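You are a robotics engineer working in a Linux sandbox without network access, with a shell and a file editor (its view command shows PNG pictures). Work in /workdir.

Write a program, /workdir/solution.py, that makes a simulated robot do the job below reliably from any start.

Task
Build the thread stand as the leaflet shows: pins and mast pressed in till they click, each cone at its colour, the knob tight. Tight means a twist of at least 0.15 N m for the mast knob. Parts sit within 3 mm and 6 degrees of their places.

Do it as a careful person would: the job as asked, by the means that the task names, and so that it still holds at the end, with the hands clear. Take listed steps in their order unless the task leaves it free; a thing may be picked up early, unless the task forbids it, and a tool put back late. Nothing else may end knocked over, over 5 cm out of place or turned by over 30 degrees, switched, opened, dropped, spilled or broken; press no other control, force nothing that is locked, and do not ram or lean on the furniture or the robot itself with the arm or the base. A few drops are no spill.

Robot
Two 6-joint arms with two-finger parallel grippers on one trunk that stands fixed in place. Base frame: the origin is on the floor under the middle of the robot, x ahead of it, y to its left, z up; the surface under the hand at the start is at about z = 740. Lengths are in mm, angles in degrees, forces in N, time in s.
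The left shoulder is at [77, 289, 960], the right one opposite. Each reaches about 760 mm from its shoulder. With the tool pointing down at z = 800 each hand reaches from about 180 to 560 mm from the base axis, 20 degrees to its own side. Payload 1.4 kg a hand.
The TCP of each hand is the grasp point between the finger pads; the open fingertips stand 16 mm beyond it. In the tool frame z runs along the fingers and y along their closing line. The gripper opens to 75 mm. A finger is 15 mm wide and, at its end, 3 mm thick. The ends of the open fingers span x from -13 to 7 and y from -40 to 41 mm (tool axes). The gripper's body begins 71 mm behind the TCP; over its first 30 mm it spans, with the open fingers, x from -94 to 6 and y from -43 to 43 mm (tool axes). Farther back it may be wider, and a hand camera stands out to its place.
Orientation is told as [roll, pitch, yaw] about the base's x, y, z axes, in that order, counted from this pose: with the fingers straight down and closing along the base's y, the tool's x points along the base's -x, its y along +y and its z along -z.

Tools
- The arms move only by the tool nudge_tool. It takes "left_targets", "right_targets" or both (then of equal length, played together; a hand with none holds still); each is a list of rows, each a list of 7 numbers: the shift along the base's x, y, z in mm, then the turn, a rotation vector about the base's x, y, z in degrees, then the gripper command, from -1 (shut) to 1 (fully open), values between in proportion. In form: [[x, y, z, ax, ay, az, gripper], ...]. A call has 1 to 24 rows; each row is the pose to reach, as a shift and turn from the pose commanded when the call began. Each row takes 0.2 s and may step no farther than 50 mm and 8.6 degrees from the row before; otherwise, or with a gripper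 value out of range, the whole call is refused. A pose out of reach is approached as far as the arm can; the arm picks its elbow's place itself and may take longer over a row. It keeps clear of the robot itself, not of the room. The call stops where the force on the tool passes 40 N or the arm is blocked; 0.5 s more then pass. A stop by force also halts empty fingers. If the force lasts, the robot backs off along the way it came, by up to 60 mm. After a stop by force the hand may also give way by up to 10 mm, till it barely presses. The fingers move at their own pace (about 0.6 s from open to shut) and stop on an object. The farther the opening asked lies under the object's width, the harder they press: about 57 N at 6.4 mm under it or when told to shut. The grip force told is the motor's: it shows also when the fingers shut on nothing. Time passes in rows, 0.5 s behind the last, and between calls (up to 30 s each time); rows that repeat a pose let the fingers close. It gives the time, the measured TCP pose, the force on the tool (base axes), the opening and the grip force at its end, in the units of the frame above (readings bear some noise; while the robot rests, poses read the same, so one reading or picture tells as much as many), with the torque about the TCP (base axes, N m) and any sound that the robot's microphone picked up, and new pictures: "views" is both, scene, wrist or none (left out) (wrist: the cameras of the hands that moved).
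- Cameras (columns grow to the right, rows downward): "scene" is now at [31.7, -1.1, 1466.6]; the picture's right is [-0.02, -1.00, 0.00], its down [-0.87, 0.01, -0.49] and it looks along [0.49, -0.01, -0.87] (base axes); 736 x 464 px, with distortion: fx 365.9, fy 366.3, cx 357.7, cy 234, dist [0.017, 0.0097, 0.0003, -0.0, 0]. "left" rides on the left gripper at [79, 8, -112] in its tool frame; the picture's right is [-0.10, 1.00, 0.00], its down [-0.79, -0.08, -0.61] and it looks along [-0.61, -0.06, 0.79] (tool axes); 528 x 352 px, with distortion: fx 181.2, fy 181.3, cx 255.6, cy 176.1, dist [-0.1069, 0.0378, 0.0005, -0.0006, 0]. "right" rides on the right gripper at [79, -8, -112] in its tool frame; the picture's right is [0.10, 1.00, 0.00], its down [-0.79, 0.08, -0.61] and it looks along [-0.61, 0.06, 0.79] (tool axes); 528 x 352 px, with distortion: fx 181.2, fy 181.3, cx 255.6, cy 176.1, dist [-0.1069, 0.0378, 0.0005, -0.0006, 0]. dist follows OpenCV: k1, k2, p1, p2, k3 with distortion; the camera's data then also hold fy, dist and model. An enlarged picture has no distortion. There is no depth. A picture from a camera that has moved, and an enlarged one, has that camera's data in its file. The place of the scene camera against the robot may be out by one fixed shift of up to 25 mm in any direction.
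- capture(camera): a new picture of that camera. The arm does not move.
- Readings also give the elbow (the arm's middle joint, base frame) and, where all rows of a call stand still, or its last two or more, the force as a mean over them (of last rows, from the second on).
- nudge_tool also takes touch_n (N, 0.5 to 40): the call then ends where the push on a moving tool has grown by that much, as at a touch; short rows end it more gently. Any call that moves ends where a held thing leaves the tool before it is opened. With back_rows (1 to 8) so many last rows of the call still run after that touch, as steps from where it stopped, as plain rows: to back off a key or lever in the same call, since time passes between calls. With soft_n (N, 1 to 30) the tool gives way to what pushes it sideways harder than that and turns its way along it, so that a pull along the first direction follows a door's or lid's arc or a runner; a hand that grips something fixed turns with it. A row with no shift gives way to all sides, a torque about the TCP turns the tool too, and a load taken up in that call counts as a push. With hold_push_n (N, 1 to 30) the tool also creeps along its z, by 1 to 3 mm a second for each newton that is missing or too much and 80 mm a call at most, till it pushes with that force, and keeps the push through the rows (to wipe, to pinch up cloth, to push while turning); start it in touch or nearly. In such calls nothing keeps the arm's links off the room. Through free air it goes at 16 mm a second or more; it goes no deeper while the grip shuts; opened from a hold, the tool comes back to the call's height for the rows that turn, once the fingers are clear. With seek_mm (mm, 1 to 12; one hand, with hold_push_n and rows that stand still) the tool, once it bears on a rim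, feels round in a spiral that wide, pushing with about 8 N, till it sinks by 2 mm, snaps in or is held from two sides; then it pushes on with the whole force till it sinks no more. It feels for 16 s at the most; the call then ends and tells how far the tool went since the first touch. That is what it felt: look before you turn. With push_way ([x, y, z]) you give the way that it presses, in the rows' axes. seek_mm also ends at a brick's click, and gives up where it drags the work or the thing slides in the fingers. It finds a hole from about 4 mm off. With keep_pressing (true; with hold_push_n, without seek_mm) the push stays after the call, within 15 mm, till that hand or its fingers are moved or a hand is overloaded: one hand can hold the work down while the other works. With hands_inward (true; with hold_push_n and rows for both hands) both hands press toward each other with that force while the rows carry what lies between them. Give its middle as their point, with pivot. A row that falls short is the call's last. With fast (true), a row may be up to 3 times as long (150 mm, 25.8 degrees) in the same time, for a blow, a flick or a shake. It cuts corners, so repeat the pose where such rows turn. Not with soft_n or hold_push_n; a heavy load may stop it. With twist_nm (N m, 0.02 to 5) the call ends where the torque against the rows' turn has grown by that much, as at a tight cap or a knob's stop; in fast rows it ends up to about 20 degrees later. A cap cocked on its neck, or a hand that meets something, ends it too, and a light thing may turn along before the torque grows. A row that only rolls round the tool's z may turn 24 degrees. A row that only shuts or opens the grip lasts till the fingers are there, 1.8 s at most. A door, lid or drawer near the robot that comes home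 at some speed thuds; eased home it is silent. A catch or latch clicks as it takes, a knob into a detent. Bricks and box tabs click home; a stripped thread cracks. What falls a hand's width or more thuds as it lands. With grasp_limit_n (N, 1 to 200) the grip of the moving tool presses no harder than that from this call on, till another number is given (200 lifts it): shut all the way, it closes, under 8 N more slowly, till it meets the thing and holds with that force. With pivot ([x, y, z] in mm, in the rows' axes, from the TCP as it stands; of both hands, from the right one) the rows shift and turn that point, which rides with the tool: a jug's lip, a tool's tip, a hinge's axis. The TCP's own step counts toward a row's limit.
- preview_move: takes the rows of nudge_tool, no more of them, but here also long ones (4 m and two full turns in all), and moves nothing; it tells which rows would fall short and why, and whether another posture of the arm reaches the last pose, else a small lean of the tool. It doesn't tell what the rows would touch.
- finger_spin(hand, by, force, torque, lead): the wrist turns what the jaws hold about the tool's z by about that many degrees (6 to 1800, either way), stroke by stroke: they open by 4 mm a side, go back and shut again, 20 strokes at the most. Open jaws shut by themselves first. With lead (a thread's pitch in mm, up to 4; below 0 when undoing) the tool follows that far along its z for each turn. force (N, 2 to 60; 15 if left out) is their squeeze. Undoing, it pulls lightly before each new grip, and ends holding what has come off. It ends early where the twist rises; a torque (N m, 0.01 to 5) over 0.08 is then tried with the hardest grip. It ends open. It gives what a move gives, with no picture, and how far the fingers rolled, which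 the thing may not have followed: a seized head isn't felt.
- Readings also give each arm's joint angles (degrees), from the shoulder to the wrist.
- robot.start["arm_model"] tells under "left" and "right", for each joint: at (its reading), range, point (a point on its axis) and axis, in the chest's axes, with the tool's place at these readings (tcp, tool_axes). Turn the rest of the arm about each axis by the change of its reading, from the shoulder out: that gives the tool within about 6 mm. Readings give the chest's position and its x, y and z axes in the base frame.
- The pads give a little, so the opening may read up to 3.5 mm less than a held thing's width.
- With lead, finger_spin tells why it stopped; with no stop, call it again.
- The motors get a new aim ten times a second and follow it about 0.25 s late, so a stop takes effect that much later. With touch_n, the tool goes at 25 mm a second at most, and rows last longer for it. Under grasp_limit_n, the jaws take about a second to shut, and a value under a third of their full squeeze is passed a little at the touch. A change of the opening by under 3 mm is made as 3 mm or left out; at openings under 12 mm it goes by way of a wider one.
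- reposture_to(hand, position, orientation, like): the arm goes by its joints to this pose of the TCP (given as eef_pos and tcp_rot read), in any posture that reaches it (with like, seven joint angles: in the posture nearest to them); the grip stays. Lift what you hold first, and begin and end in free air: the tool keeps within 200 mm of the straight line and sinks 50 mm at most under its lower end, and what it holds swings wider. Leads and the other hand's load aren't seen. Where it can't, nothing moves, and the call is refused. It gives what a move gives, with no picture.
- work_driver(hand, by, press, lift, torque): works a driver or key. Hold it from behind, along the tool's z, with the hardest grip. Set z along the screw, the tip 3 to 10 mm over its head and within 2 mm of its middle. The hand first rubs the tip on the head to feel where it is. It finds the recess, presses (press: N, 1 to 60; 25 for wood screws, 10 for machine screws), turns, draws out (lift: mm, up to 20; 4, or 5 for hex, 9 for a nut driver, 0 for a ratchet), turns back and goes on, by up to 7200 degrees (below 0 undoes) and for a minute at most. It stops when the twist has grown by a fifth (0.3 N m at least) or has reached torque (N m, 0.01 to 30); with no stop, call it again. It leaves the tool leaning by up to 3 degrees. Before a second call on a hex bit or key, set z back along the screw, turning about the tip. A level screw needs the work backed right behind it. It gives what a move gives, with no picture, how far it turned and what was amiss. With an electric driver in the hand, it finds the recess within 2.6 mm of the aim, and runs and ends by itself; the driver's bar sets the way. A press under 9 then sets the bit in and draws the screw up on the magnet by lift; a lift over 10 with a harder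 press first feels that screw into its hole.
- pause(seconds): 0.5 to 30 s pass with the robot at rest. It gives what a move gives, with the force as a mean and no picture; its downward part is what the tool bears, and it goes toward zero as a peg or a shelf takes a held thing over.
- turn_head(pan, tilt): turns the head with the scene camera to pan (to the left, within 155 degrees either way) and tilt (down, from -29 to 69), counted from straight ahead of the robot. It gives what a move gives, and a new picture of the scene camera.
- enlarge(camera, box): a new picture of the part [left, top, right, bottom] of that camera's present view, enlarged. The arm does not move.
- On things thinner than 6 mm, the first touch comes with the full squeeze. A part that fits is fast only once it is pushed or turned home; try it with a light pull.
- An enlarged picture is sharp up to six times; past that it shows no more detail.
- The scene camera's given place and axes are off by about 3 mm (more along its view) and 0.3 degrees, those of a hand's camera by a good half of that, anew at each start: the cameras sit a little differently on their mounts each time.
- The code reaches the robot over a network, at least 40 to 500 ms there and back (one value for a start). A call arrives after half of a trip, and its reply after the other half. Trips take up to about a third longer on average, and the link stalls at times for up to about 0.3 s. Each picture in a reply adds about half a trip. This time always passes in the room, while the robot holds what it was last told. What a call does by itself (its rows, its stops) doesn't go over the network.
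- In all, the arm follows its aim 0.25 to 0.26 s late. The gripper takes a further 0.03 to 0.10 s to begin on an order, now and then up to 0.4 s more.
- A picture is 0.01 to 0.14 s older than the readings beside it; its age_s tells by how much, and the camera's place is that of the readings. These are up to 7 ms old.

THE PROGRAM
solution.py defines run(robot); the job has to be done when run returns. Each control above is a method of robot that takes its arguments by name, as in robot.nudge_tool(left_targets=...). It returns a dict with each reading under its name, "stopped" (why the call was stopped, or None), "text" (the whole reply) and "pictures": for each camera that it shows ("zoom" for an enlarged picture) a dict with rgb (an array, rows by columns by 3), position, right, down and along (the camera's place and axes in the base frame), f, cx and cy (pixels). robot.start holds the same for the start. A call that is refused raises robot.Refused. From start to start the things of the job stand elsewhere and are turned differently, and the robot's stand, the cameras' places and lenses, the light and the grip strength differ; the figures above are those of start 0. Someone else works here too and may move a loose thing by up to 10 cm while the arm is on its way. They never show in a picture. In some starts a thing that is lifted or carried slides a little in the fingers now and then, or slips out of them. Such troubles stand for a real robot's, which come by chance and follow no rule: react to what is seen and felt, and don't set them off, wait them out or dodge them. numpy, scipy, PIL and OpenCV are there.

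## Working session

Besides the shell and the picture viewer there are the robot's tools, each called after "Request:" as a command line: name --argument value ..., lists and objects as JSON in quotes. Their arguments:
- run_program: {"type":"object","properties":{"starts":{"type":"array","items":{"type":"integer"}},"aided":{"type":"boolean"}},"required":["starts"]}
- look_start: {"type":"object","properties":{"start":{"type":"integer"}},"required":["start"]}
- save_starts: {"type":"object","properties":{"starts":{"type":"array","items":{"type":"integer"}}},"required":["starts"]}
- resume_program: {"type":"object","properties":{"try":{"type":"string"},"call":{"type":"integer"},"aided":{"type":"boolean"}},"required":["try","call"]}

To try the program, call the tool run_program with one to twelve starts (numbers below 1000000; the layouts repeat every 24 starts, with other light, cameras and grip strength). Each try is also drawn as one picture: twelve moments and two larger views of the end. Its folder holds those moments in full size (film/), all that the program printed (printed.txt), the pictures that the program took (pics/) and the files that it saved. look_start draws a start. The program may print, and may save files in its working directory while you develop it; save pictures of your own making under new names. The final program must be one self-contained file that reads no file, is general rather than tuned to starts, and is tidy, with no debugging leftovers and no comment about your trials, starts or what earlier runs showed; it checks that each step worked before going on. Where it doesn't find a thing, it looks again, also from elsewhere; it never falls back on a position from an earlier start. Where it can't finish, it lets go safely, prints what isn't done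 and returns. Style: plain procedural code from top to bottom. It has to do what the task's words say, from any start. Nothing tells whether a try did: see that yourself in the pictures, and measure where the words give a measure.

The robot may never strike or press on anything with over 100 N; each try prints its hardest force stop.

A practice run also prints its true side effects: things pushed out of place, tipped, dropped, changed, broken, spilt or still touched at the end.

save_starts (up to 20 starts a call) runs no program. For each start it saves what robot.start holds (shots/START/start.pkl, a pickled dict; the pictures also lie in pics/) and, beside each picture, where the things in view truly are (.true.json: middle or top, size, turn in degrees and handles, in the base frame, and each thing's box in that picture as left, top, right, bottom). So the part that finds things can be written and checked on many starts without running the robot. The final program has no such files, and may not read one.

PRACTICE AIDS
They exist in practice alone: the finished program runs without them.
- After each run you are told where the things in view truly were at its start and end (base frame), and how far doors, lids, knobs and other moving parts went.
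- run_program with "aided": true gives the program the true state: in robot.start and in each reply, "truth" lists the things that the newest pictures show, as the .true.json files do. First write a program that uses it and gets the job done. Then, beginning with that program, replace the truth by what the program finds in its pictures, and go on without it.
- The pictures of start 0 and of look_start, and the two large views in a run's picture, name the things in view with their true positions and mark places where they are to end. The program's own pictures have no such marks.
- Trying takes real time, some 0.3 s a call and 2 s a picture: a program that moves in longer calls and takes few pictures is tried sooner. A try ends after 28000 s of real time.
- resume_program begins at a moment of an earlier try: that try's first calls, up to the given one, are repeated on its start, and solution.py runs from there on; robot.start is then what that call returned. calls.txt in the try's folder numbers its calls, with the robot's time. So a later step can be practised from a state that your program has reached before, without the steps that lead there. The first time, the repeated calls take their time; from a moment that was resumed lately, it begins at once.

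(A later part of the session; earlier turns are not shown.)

```bash
cd /workdir/dev; cat src/60_parts.py
```

```text
# ---------------------------------------------------------------- finding the parts

# Hue, saturation and brightness, each from .. to, where the mat counts as a grey of .25.
TINTS = {
    'yellow': ((38, 62, .68, 1, .15, 9), (42, 62, .45, 1, .15, 9), (56, 80, .33, 1, .7, 9)),
    'green': ((90, 150, .24, 1, .1, 9),), 'red': ((-18, 13, .4, 1, .12, 9),), 'blue': ((200, 240, .24, 1, .12, 9),),
    'knob': ((12, 33, .66, 1, .22, 9), (8, 24, .8, 1, .1, 9), (12, 38, .66, 1, .6, 9),
             (12, 33, .6, 1, .6, 9), (12, 29, .5, 1, .4, 9)),
    'bar': ((138, 195, .11, .5, .1, 9),), 'disc': ((-40, 320, 0, .17, .37, .72),),
    'holder': ((-40, 320, 0, .27, .31, 9),), 'pin': ((-40, 320, 0, .62, .08, .75),),
    'mast': ((-40, 320, 0, .62, .08, .75),), 'rack': ((26, 46, .3, .75, .16, 9),),
    'block': ((26, 46, .3, .75, .16, 9),), 'leaflet': ((-40, 320, 0, .22, .42, 9),),
    'mirror': ((-40, 320, 0, .62, .08, 9),),
}

# The ways in which a thing can rest, as turns from upright.
STANDING, HEADSTAND = (0, 0, 0), (180, 0, 0)
RESTS = {
    'pin': (STANDING, (0, 90, 0)), 'disc': (STANDING,), 'holder': (STANDING, (0, 98.2, 0), HEADSTAND),
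    'cone': (STANDING, (0, 95.3, 0)), 'mast': (STANDING, (0, 90, 0), (69.28, 69.28, 69.28)), 'bar': (STANDING,),
    'knob': (STANDING, (0, 46.5, 0), (0, 90, 0), HEADSTAND), 'rack': (STANDING,), 'block': (STANDING,),
    'leaflet': ((0, 30, 0),),
}
STEEL = ('pin', 'mast')
FIXTURES = ('leaflet', 'rack', 'block')
PROPS = (('disc', 'pedestal', 0), ('bar', 'trestle', -90), ('bar', 'trestle', 90))  # what lies under a part, and where
PEDESTAL, SOCKET = 8., 12.
PIN_TOP = DECK - SOCKET + height_of('pin')
FAIR = .42  # the least share of a thing's outline that lies on edges where it truly is
SURE = .68  # the least score of a sure find


def tint_of(thing):
    """Steel that lies may mirror a lamp."""
    lying = thing['kind'] in STEEL and thing['pose'] is not None and not is_upright(thing)
    return 'mirror' if lying else thing.get('colour', thing['kind'])


def on_mat(points, margin=0.):
    x, y, _ = np.moveaxis((points - S['base'][0]) @ S['base'][1], -1, 0)
    return (np.abs(x + 70.15) < 174.15 - margin) & (np.abs(y) < 374 - margin)


def ground(points, width=0.):
    """The height of what a thing of that half width would rest on at points: the base, the mat or the table."""
    x, y, _ = np.moveaxis((points - S['base'][0]) @ S['base'][1], -1, 0)
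    on_deck = (np.abs(x + 9.5) < 45.5) & (np.abs(y) < 158)
    return np.where(on_deck, DECK, np.where(on_mat(points, -width), MAT, TABLE))


def fixture(kind):
    return next(thing for thing in S['fixed'] if thing['kind'] == kind)


def resting_pose(kind, axes, spot):
    """The pose of a thing with its middle over a spot and its lowest point as high as that."""
    middle = axes[:, 2] * height_of(kind) / 2
    return spot - [middle[0], middle[1], (hull_points(kind) @ axes[2]).min()], axes


def is_upright(thing):
    return thing['pose'][1][2, 2] > .9


def sample(image, view, points):
    pixels = project(view, points).astype(np.float32).reshape(-1, points.shape[-2], 2)
    values = [cv2.remap(image, pixels[k:k + 30000], None, cv2.INTER_LINEAR) for k in range(0, len(pixels), 30000)]
    return np.concatenate(values).reshape(points.shape[:-1] + image.shape[2:])


def balance(view):
    """Takes the mat's colour as this camera's grey."""
    spots = np.array([on_base(x, y, MAT - DECK)[0] for x in range(-230, 100, 15) for y in range(-360, 361, 15)])
    spots = spots[in_view(view, spots)]
    spots = spots[~hidden(view, spots)]
    if len(spots) > 60:
        S['grey'][view['camera']] = np.median(sample(view['image'], view, spots), 0)


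def tint_map(view, tint):
    if 'hsv' not in view:
        view['even'] = (view['image'] * .25 / S['grey'][view['camera']]).astype(np.float32)
        view['hsv'] = cv2.cvtColor(view['even'], cv2.COLOR_RGB2HSV)
        view['hsv'][..., 0] = (view['hsv'][..., 0] + 40) % 360 - 40
    masks = [cv2.inRange(view['hsv'], np.float32(limits[::2]), np.float32(limits[1::2])) for limits in TINTS[tint]]
    return (np.max(masks, 0) > 0).astype(np.float32)


def silhouette(thing, eye, count):
    """Points round a thing as it shows from a place, the way out of it at each, and which lie on a cone's card."""
    points = hull_of(thing)
    ray = unit(middle_of(thing) - eye)
    local = (points - eye) @ swing(-UP, ray)
    flat = -1000 * local[:, :2] / local[:, 2:]
    ring = cv2.convexHull(flat.astype(np.float32), returnPoints=False).ravel()
    ring = np.r_[ring, ring[0]]
    way = np.r_[0, np.cumsum(np.linalg.norm(np.diff(flat[ring], axis=0), axis=1))]
    at = np.interp((np.arange(count) + .5) / count * way[-1], way, np.arange(len(ring)))
    start, end = points[ring[at.astype(int)]], points[ring[at.astype(int) + 1]]
    rim = start + (at % 1)[:, None] * (end - start)
    out = np.cross(end - start, ray)
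    out *= (np.sign(((rim - middle_of(thing)) * out).sum(1)) / np.linalg.norm(out, axis=1))[:, None]
    heights = (rim - thing['pose'][0]) @ thing['pose'][1][:, 2]
    return rim, out, (thing['kind'] == 'cone') & ((heights < 3) | (heights > 76))


def likeness(view, tinted, kind, rim, out, card, step):
    """How well each point of a silhouette fits: the thing's tint inside, and something else outside."""
    inner, outer = sample(tinted, view, rim - 1.3 * step * out), sample(tinted, view, rim + step * out)
    change = sample(view['even'], view, rim - step * out) - sample(view['even'], view, rim + step * out)
    edge = np.minimum(np.linalg.norm(change, axis=-1) / .12, 1)
    if kind in STEEL:
        return inner * edge
    return np.where(card, edge * (1 - outer) * inner.mean(-1, keepdims=True) ** .5,
                    inner * (.2 + .5 * edge + .3 * (1 - outer)))


def ends_agree(view, thing):
    """Whether the end that a cone or the knob shows looks as it should: that tells which way it stands."""
    eye = (view['pose'][0] - thing['pose'][0]) @ thing['pose'][1]
    top, height = eye[2] > 0, height_of(thing['kind'])

    def ring(image, z, radius):
        return sample(image, view, placed(ring_edge(z * UP, radius, 12), thing['pose'])[:, :3]).mean()

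    if thing['kind'] not in ('cone', 'knob') or abs(unit(eye)[2]) < .25:
        return 1.
    if thing['kind'] == 'knob':
        return float(top == (ring(view['image'], height * top, 1) > .75 * ring(view['image'], height * top, 5.5)))
    tinted = tint_map(view, tint_of(thing))
    if top:
        shares = ring(tinted, 75, 14), 1 - ring(tinted, height, 3)
    else:
        shares = 1 - ring(tinted, 0, 18), 1 - ring(tinted, 0, 7)
    return float(np.minimum(1.6 * np.array(shares), 1).mean())


def evidence(view, thing):
    """How well a view bears a thing's pose out, from 0 to 1; None where too little of it shows."""
    rim, out, card = silhouette(thing, view['pose'][0], 60)
    keep = in_view(view, rim, 3)
    keep[keep] = ~hidden(view, rim[keep] - 1.5 * out[keep], [thing])
    if keep.sum() < 16:
        return None
    step = max(1.2, 1.3 * length(middle_of(thing) - view['pose'][0]) / view['f'])
    tinted = tint_map(view, tint_of(thing))
    return float(likeness(view, tinted, thing['kind'], rim[keep], out[keep], card[keep], step).mean())


def fit_thing(thing, views, spread, reach, frame=None, plays=()):
    """Fits a thing's pose to views; plays are the covariances of the cameras' places, if these are not exact.

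    The spread is that of its place and turn, in the room's axes or in a frame; reach is that of the search in mm.
    Returns the pose and the share of its outline that lies on edges.
    """
    kind, pose = thing['kind'], thing['pose']
    (middle, axes), axis = frame or (middle_of(thing), EYE3), pose[1][:, 2]
    scale = min(length(middle_of(thing) - view['pose'][0]) / view['f'] for view in views)

    def outcome(x):
        angles = axes @ x[3:6]
        turned = turn(angles - (angles @ axis) * axis * is_round(kind))
        return middle + axes @ x[:3] + turned @ (pose[0] - middle), turned @ pose[1]

    def scenes(x):
        shifts = np.r_[x[6:], 0, 0, 0].reshape(-1, 3)
        return [(view, placed(edges, outcome(x)), shifted(view['pose'], shift))
                for view, edges, shift in zip(views, models, shifts)]

    prior = block_diag(np.diag(np.square(spread)), *plays)
    x, share = None, 0.
    for reaches in (np.geomspace(max(reach / scale, 2.5), 2.5, 5), (2.5, 1.5)):
        now = thing if x is None else dict(thing, pose=outcome(x))
        models = [outline(now, view['pose'][0], max(1.5, 2 * scale, size_of(kind) / 20)) for view in views]
        models = [edges[visible(view, placed(edges, now['pose']), [thing])] for view, edges in zip(views, models)]
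        x, _, share, _ = fit_edges(scenes, prior, reaches, x)
    return outcome(x), share


def contrasts(view, points, across):
    """How plainly a view shows an edge at points, from 0 to 1; middling where it does not show them."""
    inner, outer = sample(view['image'], view, points - across), sample(view['image'], view, points + across)
    contrast = np.linalg.norm(inner - outer, axis=-1) / (.04 + .1 * np.linalg.norm(inner + outer, axis=-1))
    shown = in_view(view, points) & (sample(view['blocked'], view, points) == 0)
    return np.where(shown, np.minimum(contrast, 1), .4)


def edge_scores(view, thing, slides):
    """How well a thing's outline lies on edges of a view, for each of many shifts."""
    edges = placed(outline(thing, view['pose'][0], max(2.5, size_of(thing['kind']) / 15)), thing['pose'])
    across = edge_normals(view, edges)[1] @ view['pose'][1][:, :2].T
    return contrasts(view, edges[:, :3] + slides[:, None], across).mean(1)


def foot_score(view, thing):
    """How plainly a view shows a pin or the mast to end at its foot and not above it, from 0 to 1."""
    rim, out, _ = silhouette(thing, view['pose'][0], 240)
    axis = thing['pose'][1][:, 2]
    foot = out @ axis < .75 * (out @ axis).min()
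    if not in_view(view, rim[foot]).all() or thing['pose'][0][2] < ground(thing['pose'][0]):
        return 0.
    if hidden(view, rim[foot], [thing]).mean() > .5:
        return .85
    heights = np.r_[0, np.arange(5, 18, 1.5)]
    steps = np.median(contrasts(view, rim[foot] + heights[:, None, None] * axis, out[foot]), 1)
    return min(2.5 * steps[0], 1.) * min(1.5 - steps[1:].max(), 1.)


def refit(thing, views, plays, starts, slides, spread, frame=None):
    """Fits a thing that may be well off its pose, from the best of some starts with all of the slides.

    Takes the fit on as its pose if enough of its outline lies on edges of the first view; returns that share.
    A pin or mast in a hand, whose frame is then given, has to show its foot, as its long sides fit anywhere.
    """
    before, hull = thing['pose'], hull_of(thing)

    def drawback(poses):
        moved = hull_points(thing['kind'])[::3] @ poses[1].T + poses[0][..., None, :] - hull[::3]
        moved = np.linalg.norm(moved, axis=-1).mean(-1)
        return .1 * np.tanh(moved / 5) + .003 * moved

    def credit(pose):
        return foot_score(views[0], dict(thing, pose=pose)) if frame and thing['kind'] in STEEL else 1.

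    trials = []
    for start in starts:
        trial = dict(thing, pose=start)
        scores = sum(weight * edge_scores(view, trial, slides) for view, weight in zip(views, (.75, .25)))
        scores = scores * credit(start) - drawback(shifted(start, slides))
        for _ in slides[:3]:
            best = slides[scores.argmax()]
            trials.append((scores.max(), shifted(start, best)))
            scores[np.linalg.norm(slides - best, axis=1) < 3.5] = -1
    fits = []
    for thing['pose'] in [before] + [pose for _, pose in sorted(trials, key=lambda entry: -entry[0])[:5]]:
        fits.append(fit_thing(thing, views, spread, 2.5, frame, plays))
    note('refit', fits, before, [credit(fit[0]) for fit in fits])  #DEV
    thing['pose'] = max(fits, key=lambda fit: fit[1] * credit(fit[0]) - drawback(fit[0]))[0]
    share = fit_thing(thing, views[:1], (.4, .4, .4, .2, .2, .2), 0, None, plays[:1])[1] * credit(thing['pose'])
    if share < FAIR:
        thing['pose'] = before
    return share


def resting_spread(thing, shift):
    turns = not (is_round(thing['kind']) and abs(thing['pose'][1][2, 2]) > .9)
    return np.array([shift, shift, .2, .3, .3, 60 * shift / size_of(thing['kind']) if turns else .1])


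def uncovered(view, things):
    """Marks the pixels that show none of some things."""
    mask = np.ones(view['rgb'].shape[:2], np.float32)
    for thing in things:
        if thing['pose'] is not None and in_view(view, hull_of(thing), -200).all():
            cv2.fillConvexPoly(mask, cv2.convexHull(project(view, hull_of(thing)).round().astype(np.int32)), 0)
    return mask


def resting_axes(kind, rest):
    """The ways in which a resting thing may be turned, in steps that shift its ends by a few mm."""
    if kind == 'leaflet':
        yaws = np.arange(-24, 25, 2.)
    elif kind in FIXTURES or (is_round(kind) and rest in (STANDING, HEADSTAND)):
        yaws = [0.]
    else:
        span = np.ptp(hull_points(kind) @ turn(rest).T, axis=0)[:2].max()
        yaws = np.arange(0, 180 if rest == STANDING else 360, min(480 / span, 15))
    return [S['base'][1] @ about_z(yaw) @ turn(rest) for yaw in yaws]


def sockets(kind):
    """Where the foot of a pin or of the mast can be while it stands: in its holder or in the base."""
    stand = fixture('rack' if kind == 'pin' else 'block')['pose']
    spots = [on_base(0, y, z)[0] for y in (PIN_HOLES if kind == 'pin' else (0,)) for z in (-SOCKET, 5 - SOCKET)]
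    if stand is not None:
        spots += [stand[0] + y * stand[1][:, 1] for y in (np.arange(-75, 76) if kind == 'pin' else (0,))]
    return np.array(spots)


def is_propped(thing, spots):
    """At which spots a thing rests on little blocks: the discs and the bar do so where they are at first."""
    if thing['kind'] not in ('disc', 'bar') or not thing['handled']:
        return on_mat(spots) * (thing['kind'] in ('disc', 'bar'))
    firsts = [t['first'][0] for t in S['parts'] if t['kind'] == thing['kind'] and t['first'] is not None]
    return (np.linalg.norm((spots[:, None] - np.reshape(firsts, (-1, 3)))[..., :2], axis=2) < 20).any(1)


def can_be_at(thing, spots):
    """At which spots a thing can be: not behind the leaflet, and on the base only if a hand has taken it there."""
    leaflet, possible = fixture('leaflet'), (ground(spots) < DECK) | thing['handled']
    if leaflet['pose'] is None or thing is leaflet:
        return possible
    behind, aside, _ = ((spots - leaflet['pose'][0]) @ leaflet['pose'][1]).T
    return possible & ((behind < -5) | (np.abs(aside) > 215))


def candidates(view, thing, rests, socketed=False):
    """The likeliest poses of a thing in a view, best first and well apart."""
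    kind, eye = thing['kind'], view['pose'][0]
    pace = 7. if kind == 'leaflet' else 2.5
    free = uncovered(view, [known for known in standing_things([thing]) if known['kind'] in (*HOLDS, 'leaflet')])
    tinted = tint_map(view, tint_of(dict(thing, pose=(0, turn(rests[0]))))) * free
    blur = 1.2 * pace * view['f'] / length(S['base'][0] - eye)
    near = cv2.GaussianBlur(tinted, (0, 0), blur) + .2 * cv2.GaussianBlur(1 - free, (0, 0), blur)
    if kind in STEEL:
        detail = np.abs(view['even'] - cv2.GaussianBlur(view['even'], (0, 0), blur)).sum(2)
        near *= cv2.GaussianBlur(detail, (0, 0), blur) > .03
    x, y = np.meshgrid(np.arange(-340, 300, pace), np.arange(-560, 560, pace))
    grid = np.stack([x.ravel(), y.ravel(), 0 * x.ravel()], 1) @ S['base'][1].T + S['base'][0]
    found = []
    for rest in rests:
        overhang = 0. if rest in (STANDING, HEADSTAND) else .8 * SHAPES[kind][0][3]
        grid[:, 2] = TABLE if kind == 'leaflet' else ground(grid, overhang) + PEDESTAL * is_propped(thing, grid)
        spots = grid[grid[:, 2] == MAT] if kind in ('rack', 'block') else grid
        if socketed:
            spots = sockets(kind)
        else:
            middle = middle_of(dict(kind=kind, pose=resting_pose(kind, turn(rest), np.zeros(3))))
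            middles = (spots + middle * (1.6 if kind in STEEL else 1))[:, None]  # Steel mirrors the mat lower down.
            likely = novelty(thing, middles + ring_edge(0, 5, 6)[:, :3]).mean(1) > -.25 - (view is not S['overview'])
            spots = spots[likely & can_be_at(thing, spots) & (sample(near, view, middles)[:, 0] > .25)]
        spots = spots[in_view(view, spots + [0, 0, 10])]
        cells = spots[:, 0] // 110 * 100 + spots[:, 1] // 110
        for cell in np.unique(cells):
            here = spots[cells == cell]
            for axes in [S['base'][1]] if socketed else resting_axes(kind, rest):
                rim, out, card = silhouette(dict(kind=kind, pose=resting_pose(kind, axes, here.mean(0))), eye, 36)
                rims = rim + (here - here.mean(0))[:, None]
                shown = sample(free, view, rims - pace * out)
                fits = likeness(view, tinted, kind, rims, out, card, .8 * pace) + novelty(thing, rims - .6 * pace * out)
                scores = (fits * shown).sum(1) / (.7 * shown + .3).sum(1)
                for _ in range(3 if kind == 'pin' else 1):
                    best = scores.argmax()
                    found.append((scores[best], rest, resting_pose(kind, axes, here[best])))
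                    scores[np.linalg.norm(here - here[best], axis=1) < 20] = 0
    chosen = []
    for score, rest, pose in sorted(found, key=lambda entry: -entry[0]):
        if score > .3 and not any(rest == r and length(pose[0] - p[0]) < 15 for r, p in chosen):
            chosen.append((rest, pose))
    return [pose for _, pose in chosen[:6]]


def perches(view, thing):
    """The likeliest poses of a cone that hangs askew on one of the pins."""
    poses = []
    for y, yaw, tilt, depth in itertools.product(PIN_HOLES, range(0, 360, 20), (15, 27, 39), (20, 30, 42)):
        axes = about_z(yaw) @ turn([0, tilt, 0])
        poses.append((on_base(0, y, PIN_TOP - DECK)[0] - axes @ [-tilt / 3, 0, depth], axes))
    return sorted(poses, key=lambda pose: -(evidence(view, dict(thing, pose=pose)) or 0))[:3]


def tumbles(view, thing):
    """The likeliest poses of a round thing that shows about where its pose has it, but leans on something."""
    kind, (eye, across) = thing['kind'], view['pose']
    ray, trials = middle_of(thing) - eye, []
    slides = np.array(list(itertools.product(np.linspace(-.25, .25, 7) * size_of(kind), repeat=2))) @ across[:, :2].T
    for yaw, tilt in itertools.product(range(0, 360, 15), range(12, {'disc': 91, 'cone': 120}.get(kind, 180), 13)):
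        trial = dict(thing, pose=resting_pose(kind, about_z(yaw) @ turn([0, tilt, 0]), np.zeros(3)))
        middle, lowest = middle_of(trial), min(hull_of(trial), key=lambda point: point[2])
        spots = [eye + ray * (level + middle[2] - eye[2]) / ray[2] - middle for level in (DECK, MAT, TABLE)]
        trial['pose'] = shifted(trial['pose'], next(spot for spot in spots if ground(spot + lowest) > spot[2] - 1))
        scores = edge_scores(view, trial, slides)
        trial['pose'] = shifted(trial['pose'], slides[scores.argmax()])
        trials.append((scores.max() + (evidence(view, trial) or 0) + .3 * ends_agree(view, trial), trial['pose']))
    return [pose for _, pose in sorted(trials, key=lambda entry: -entry[0])[:4]]


def novelty(thing, points):
    """What speaks for a handled thing being at each of some points: the overview has to show a change there."""
    if not thing['handled']:
        return np.zeros(points.shape[:-1])
    view = S['overview']
    return sample(view['news'], view, points) * in_view(view, points)


def score_fit(view, thing, spread, reach):
    """Fits a thing to a view; returns how sure the find is, from 0 to about 1, and the share that lies on edges."""
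    thing['pose'], share = fit_thing(thing, [view], spread, reach)
    seen = evidence(view, thing) or 0
    if seen and thing['kind'] not in STEEL:
        seen = max(seen, share - (.12 if thing['kind'] in ('bar', 'holder') else .25))
    elif seen and not is_upright(thing):
        seen = (seen + share) / 2
    rim, out, _ = silhouette(thing, S['overview']['pose'][0], 36)
    news = novelty(thing, rim - 1.5 * out) * ~hidden(S['overview'], rim - 1.5 * out, [thing, fixture('leaflet')])
    return seen + .4 * (share - .8) - .4 * (1 - ends_agree(view, thing)) + news.mean(), share


def fit_ends(view, thing):
    """A lying pin or mast fits its long sides anywhere along them and either way round, so its ends have to decide.

    Returns how plainly they show.
    """
    kind, middle, axis = thing['kind'], middle_of(thing), thing['pose'][1][:, 2]
    (_, low, high, *_), fits = SHAPES[kind][1], []
    spot = np.r_[middle[:2], hull_of(thing)[:, 2].min()]
    slides = np.arange(-24, 24, .5)[:, None] * axis
    for way, rest in itertools.product((axis, -axis), RESTS[kind][1:]):
        thing['pose'] = resting_pose(kind, about_z(heading(way)) @ turn(rest), spot)
        thing['pose'] = fit_thing(thing, [view], resting_spread(thing, 2.), 4.)[0]
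        edges = outline(thing, view['pose'][0], 1.)
        ends = placed(edges[(edges[:, 2] < low + .1) | (edges[:, 2] > high - .1)], thing['pose'])
        across = .6 * edge_normals(view, ends)[1] @ view['pose'][1][:, :2].T
        scores = contrasts(view, ends[:, :3] + slides[:, None], across).mean(1)
        thing['pose'] = shifted(thing['pose'], slides[scores.argmax()])
        thing['pose'], share = fit_thing(thing, [view], resting_spread(thing, 1.), 1.)
        fits.append((scores.max(), share, thing['pose']))
        note('ends', scores.max(), share, middle_of(thing) - S['base'][0], way, rest)  #DEV
    plainness, _, thing['pose'] = max(fits, key=lambda fit: fit[0] + fit[1])
    return plainness


def search(view, thing, rests, socketed=False):
    """Looks for a thing all over a view; returns how sure the find is, and its pose.

    A part that fits badly as it would rest on a level may lean on the edge of something,
    and one that has been dropped may lean any way.
    """
    kind, finds = thing['kind'], [(0., 0., None)]
    for thing['pose'] in candidates(view, thing, rests, socketed):
        fixed = kind in FIXTURES or (kind in STEEL and is_upright(thing))
        play = 8. if kind == 'leaflet' else .6 if socketed else 3.
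        score, share = score_fit(view, thing, resting_spread(thing, play), 1.4 * play + 1)
        if tint_of(thing) == 'mirror' and score > .3:
            ends = fit_ends(view, thing)
            score, share = score_fit(view, thing, resting_spread(thing, 1.), 1.)
            score += min(ends, .5) - .35
        finds.append((score, share, thing['pose']))
        note('candidate', thing, [(score, thing['pose'])], share)  #DEV
        if not fixed and tint_of(thing) != 'mirror' and .3 < score and share < .55:
            level = thing['pose']
            for step in ((0, 0, 0, 0, 0, 0), *(np.r_[0, 0, 4, way * np.cross(UP, level[1][:, 2])] for way in (-7, 7))):
                thing['pose'] = displaced(level, np.array(step, float))
                score, share = score_fit(view, thing, (3, 3, 3, 6, 6, 6), 6.)
                finds.append((score - .08, share, thing['pose']))
    score, share, thing['pose'] = max(finds, key=lambda entry: entry[0])
    if thing['handled'] and kind in ('disc', 'holder', 'cone', 'knob') and (score < SURE or share < .65):
        odd = tumbles(view, thing) if score > .2 else []
        for thing['pose'] in odd + (perches(view, thing) if kind == 'cone' else []):
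            score, share = [score_fit(view, thing, (5, 5, 3, 8, 8, 8), size_of(kind) * k) for k in (.24, .14, .06)][-1]
            finds.append((score - .08, share, thing['pose']))
            note('odd', score, share, middle_of(thing) - S['base'][0], thing['pose'][1][:, 2])  #DEV
    score, _, pose = max(finds, key=lambda entry: entry[0])
    return (score, pose) if score > .5 else (0., None)
```

```bash
cd /workdir/dev; cat src/85_survey.py src/90_job.py
```

```text
# ---------------------------------------------------------------- keeping track of the parts

def find(view, thing, first=False):
    """Searches a view for a thing; returns how sure the find is.

    Steel parts are likeliest to stand in a socket.  One that stands free looks much like one that lies
    pointing just at the camera, which is rarer.
    """
    kind, rests = thing['kind'], RESTS[thing['kind']]
    finds = [search(view, thing, rests[:1], True) if kind in STEEL else search(view, thing, rests)]
    if kind in STEEL and finds[0][0] < SURE and not first:
        finds.append(search(view, thing, rests[1:]))
        if thing['handled']:
            score, pose = search(view, thing, rests[:1])
            finds.append((score + .2 * (score > SURE), pose))
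    score, thing['pose'] = max(finds, key=lambda entry: entry[0])
    note('found', thing, view, score)  #DEV
    return score


def inspect(thing):
    """Checks a thing's pose in a close-up of the head camera, and makes it exact.

    A part that was felt to go home counts as there unless it shows elsewhere,
    and for one that was just put down its outline will do.
    """
    view = close_up('scene', hull_of(thing), 40)
    steady = thing['kind'] in STEEL and is_upright(thing)
    before = thing['pose']  #DEV
    score, share = score_fit(view, thing, np.ones(6) if steady else resting_spread(thing, 2.), 3.5)
    note('say', 'inspect', tint_of(thing), score, share, difference(thing['pose'], before), thing['home'])  #DEV
    note('view', 'inspect', view, [thing])  #DEV
    if thing['home']:
        score = max(score, share + .15, .6)
    elif thing['placings'] and is_upright(thing):
        score = max(score, share)
    if score < SURE or tint_of(thing) == 'mirror' or (thing['handled'] and share < .55):
        pose, again = thing['pose'], find(view, thing)
        if again < score + .1 * (score < SURE or thing['home']):
            thing['pose'] = pose
        else:
            score, thing['home'] = again, thing['home'] and length(thing['pose'][0] - pose[0]) < 6
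    thing.update(exact=True, score=score, seen=None)
    if score < .5:
        thing['pose'] = None


def take_overview():
    """A picture of the whole work place, with a map of what it tells for or against a part having come to each pixel.

    A part changes the picture wherever it comes to rest, except perhaps where one was taken from at first.
    """
    for hand in HANDS:
        park(hand)
    view = close_up('scene', [on_base(x, y, -20)[0] for x in (-300, 230) for y in (-480, 480)], 0)
    balance(view)
    now = cv2.GaussianBlur(view['image'], (0, 0), 1)
    first = S.setdefault('backdrop', now)
    changed = np.linalg.norm(now - first, axis=2) > .015 + .05 * np.linalg.norm(now + first, axis=2)
    view['news'] = np.where(changed, .15, -.35 * S['vacant']).astype(np.float32)
    S['overview'] = view
    return view


def survey(kind):
    """Brings the poses of all loose things up to date, and those of one kind of part exactly."""
    view = take_overview()
    loose = [thing for thing in S['fixed'] + S['parts'] if thing['kind'] in RESTS and not thing['done']]
    for thing in loose:
        if thing['kind'] == kind and thing['pose'] is not None and not thing['exact']:
            inspect(thing)
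        if thing['pose'] is not None and thing['seen'] and (evidence(view, thing) or 0) < .7 * thing['seen'] - .05:
            note('say', 'lost', tint_of(thing), thing['seen'], evidence(view, thing))  #DEV
            thing['pose'] = None
    for thing in loose:
        if thing['pose'] is None:
            score = find(enlarged('scene') if thing['kind'] == 'leaflet' else view, thing, thing['kind'] != kind)
            thing.update(score=score, exact=False)
            if thing['kind'] == kind and thing['pose'] is not None:
                inspect(thing)
    for thing in loose:
        thing['seen'] = thing['pose'] and evidence(view, thing)
        if thing['last_seen'] is None and thing['pose'] is not None:
            thing['last_seen'] = middle_of(thing)
    note('view', 'survey', view, loose)  #DEV


def lookout(hand, spot):
    """A pose clear of things from which a hand's camera sees a spot well beside the fingers."""
    eye, axes = S[hand]['mount']
    ray = unit(axes @ [0, -.5, 1])
    poses = []
    for tilt, height in itertools.product(range(-15, 41, 5), (990, 1030, 1070, 1110)):
        turned = leaning(heading(spot - shoulder(hand)), tilt)
        way = turned @ ray
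        poses.append((spot + way * (height - spot[2]) / way[2] - turned @ eye, turned))
    reachable = stacked([within_reach(hand, pose, margin=10.) for pose in poses])
    room = gaps(*bulk(hand, reachable), standing_things(), 25.)
    moved = np.linalg.norm(reachable[0] - stacked(poses)[0], axis=1)
    best = np.argmax(4 * room - moved - 30 * (reachable[1] @ ray)[:, 2])
    return reachable[0][best], reachable[1][best]


def hunt(thing):
    """Looks for a thing with the hand cameras, first where something like it was seen or where it left the hand.

    The bar is too long to show whole to a hand's camera, so the head's has to confirm it.
    """
    spots = [on_base(x, y, MAT - DECK)[0] for y in (-130, -390, 130, 390) for x in (110, -50, -200)]
    if thing['last_seen'] is not None:
        spots.sort(key=lambda spot: length(spot - thing['last_seen']))
    if thing['pose'] is not None:
        spots.insert(0, middle_of(thing))
    best = (.56, None)
    for spot in spots:
        hand = min(HANDS, key=lambda side: length(spot - shoulder(side)))
        park(other(hand))
        travel(hand, lookout(hand, spot))
        locate(hand)
        if find(close_up(hand, spot, 110), thing) > .52:
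            view = close_up(hand, hull_of(thing), 40)
            best = max(best, (find(view, thing), thing['pose']), key=lambda entry: entry[0])
            note('view', 'hunt', view, [thing])  #DEV
        if best[0] > .8:
            break
    thing.update(pose=best[1], score=1., exact=thing['kind'] != 'bar', seen=None)


# ---------------------------------------------------------------- the job

def is_known(thing):
    """Whether a thing is surely found; after a fruitless hunt a fair find has to do."""
    return thing['pose'] is not None and (thing['score'] > SURE or thing['home'] or thing['hunts'] > 0)


def is_astray(thing):
    """Whether a thing is not seen since it left the hand, or is seen just where the hand's camera has missed it."""
    if not is_known(thing):
        return thing['handled']
    return thing['missed_at'] is not None and length(middle_of(thing) - thing['missed_at']) < 12


def is_at(thing, goal):
    """Whether a thing is at a goal: pins and mast count only once they have clicked.

    Only a cone has so much play on its pin that it can sit badly; it is set down anew unless it is well centred.
    """
    if not is_known(thing) or not is_upright(thing) or (thing['kind'] in STEEL and not thing['home']):
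        return False
    miss = thing['pose'][0] - goal[0]
    limit = {'cone': 2.3 + .15 * thing['placings'], 'bar': 3.5, 'knob': 3.5}.get(thing['kind'], 8)
    return length(miss[:2]) < limit and abs(miss[2]) < 7


def choose(parts, goals):
    """The cheapest next move; strays on the base go first, and goals that are listed first are preferred."""
    strays = [thing for thing in parts if ground(middle_of(thing)) == DECK]
    best, limit = None, np.inf
    for group in (strays, parts):
        for rank, (colour, goal) in enumerate(goals):
            for thing in sorted(group, key=lambda thing: not is_upright(thing)):
                if thing.get('colour') == colour and (colour or rank == 0 or best is None):
                    step = plan(thing, goal, limit - 1.5 * rank)
                    if step is not None:
                        best, limit = step, step['cost'] + 1.5 * rank
        if best is not None:
            break
    return best


def assemble(kind, goals):
    """Brings parts of a kind to their goals, each of which is a colour (or None) and a pose."""
    for thing in S['parts']:
        if thing['kind'] == kind and thing['done']:
            thing.update(done=False, exact=False, seen=None)
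    for _ in range(5 * len(goals) + 8):
        survey(kind)
        parts = [thing for thing in S['parts'] if thing['kind'] == kind]
        for thing, (colour, goal) in itertools.product(parts, goals):
            if not thing['done'] and thing.get('colour') == colour and is_at(thing, goal):
                note('say', 'DONE', tint_of(thing), thing['pose'][0] - goal[0])  #DEV
                thing.update(done=True, pose=goal)
                goals = [entry for entry in goals if entry[1] is not goal]
        if not goals:
            return
        parts = [thing for thing in parts if not thing['done']]
        astray = [thing for thing in parts if is_astray(thing) and not thing['hunts']]
        step = None if astray else choose([thing for thing in parts if is_known(thing)], goals)
        if step is None:
            thing = min(astray or parts, key=lambda thing: (is_known(thing), thing['hunts']))
            thing['hunts'] += 1
            if thing['hunts'] > 2:
                raise Trouble(f'a {kind} is out of reach' if is_known(thing) else f'a {kind} is not to be found')
            note('say', 'HUNT', tint_of(thing))  #DEV
            hunt(thing)
            continue
        note('plan', step)  #DEV
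        try:
            take(step)
            put(step)
        except (Trouble, S['robot'].Refused) as trouble:
            note('say', 'TROUBLE', trouble)  #DEV
            print(f'Trying again: {trouble}.')
            recover(step)
        step['thing'].update(exact=False, seen=None, hunts=0)
    raise Trouble(f'a {kind} is not in its place')


def begin(robot):
    S.clear()
    S.update(robot=robot, reading=robot.start, fixed=[], parts=[], grey={}, heard='', vacant=1.)
    S['robot'] = Spy(robot)  #DEV
    start_arms()
    body = [dict(kind='chest', pose=((shoulder('left') + shoulder('right')) / 2 - [32, 0, 180], EYE3))]
    body += [dict(kind='shoulder', pose=(shoulder(hand) - 100 * UP, EYE3)) for hand in HANDS]
    S['fixed'] += body
    for hand in HANDS:
        place, axes = tool(hand)
        move(hand, (np.r_[place[0] - 20, place[1], 1005], axes))
        park(hand)
    find_base()
    S['fixed'] += [dict(kind=kind) for kind in FIXTURES]
    S['parts'] = [dict(kind='cone', colour=colour) for colour in COLOURS]
    S['parts'] += [dict(kind=kind) for kind in ['knob', 'bar'] + ['disc'] * 4 + ['mast'] + ['pin'] * 4 + ['holder'] * 4]
    for thing in S['fixed'][-3:] + S['parts']:
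        thing.update(pose=None, first=None, exact=False, seen=None, score=0., last_seen=None, missed_at=None,
                     handled=False, home=False, done=False, failures=[], hunts=0, placings=0)
    survey(None)
    for thing, (kind, prop, y) in itertools.product(S['parts'], PROPS):
        if thing['kind'] == kind and thing['pose'] is not None:
            S['fixed'].append(dict(kind=prop, pose=compose(thing['pose'], ((0, y, -PEDESTAL), EYE3))))
    for hand in HANDS:
        calibrate(hand)
    for piece in body:
        piece['pose'] = shifted(piece['pose'], np.mean([S[hand]['errors'][6:9] for hand in HANDS], 0))


def fasten_knob():
    """Sets the knob on the mast and screws it tight over a guide bar that is in line."""
    height = None
    for _ in range(5):
        if height is None:
            assemble('knob', [(None, on_base(0, 0, KNOB_SEAT + KNOB_THREAD))])
            height = KNOB_THREAD
        straighten_bar(2.5)
        tight = screw(height)
        height = knob_height()
        if height is not None and height < 2:
            if abs(bar_turn()) > 4.5:
                slacken()
            elif tight:
                return
    raise Trouble('the knob does not come tight over a straight guide bar')


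def check_cones():
    """Looks once more at the cones, which cover the other parts."""
    for thing in S['parts']:
        if thing['kind'] == 'cone':
            place = thing['pose'][0]
            inspect(thing)
            if not is_known(thing) or not is_upright(thing) or length(thing['pose'][0] - place) > 3:
                raise Trouble(f'the {thing["colour"]} cone is no longer in its place')


def run(robot):
    left = ['pins', 'felt discs', 'holders', 'cones', 'mast', 'guide bar', 'knob', 'last check']
    try:
        begin(robot)
        holes = [on_base(0, y) for y in PIN_HOLES]
        felts = [raised(hole, height_of('disc')) for hole in holes]
        cones = list(zip(S['labels'], felts))[::-1]
        for kind, goals in (('pin', [(None, raised(hole, -SOCKET)) for hole in holes]),
                            ('disc', [(None, hole) for hole in holes[::-1]]),
                            ('holder', [(None, felt) for felt in felts]),
                            ('cone', cones),
                            ('mast', [(None, on_base(0, 0, -SOCKET))]),
                            ('bar', [(None, bar_seat())])):
            if kind in ('mast', 'bar'):
                assemble('cone', cones)  # A cone that has moved can be set right only before the bar is on.
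            assemble(kind, goals)
            left.pop(0)
        fasten_knob()
        left.pop(0)
        check_cones()
        print('The thread stand is built.')
    except (Trouble, robot.Refused) as trouble:
        for hand in HANDS:
            with contextlib.suppress(Trouble, robot.Refused):
                if S[hand]['holds'] is not None:
                    let_go(hand)
                park(hand)
        print(f'Stopped: {trouble}. Not done: {", ".join(left)}.')
        note('say', 'STOPPED', trouble, left)  #DEV
```

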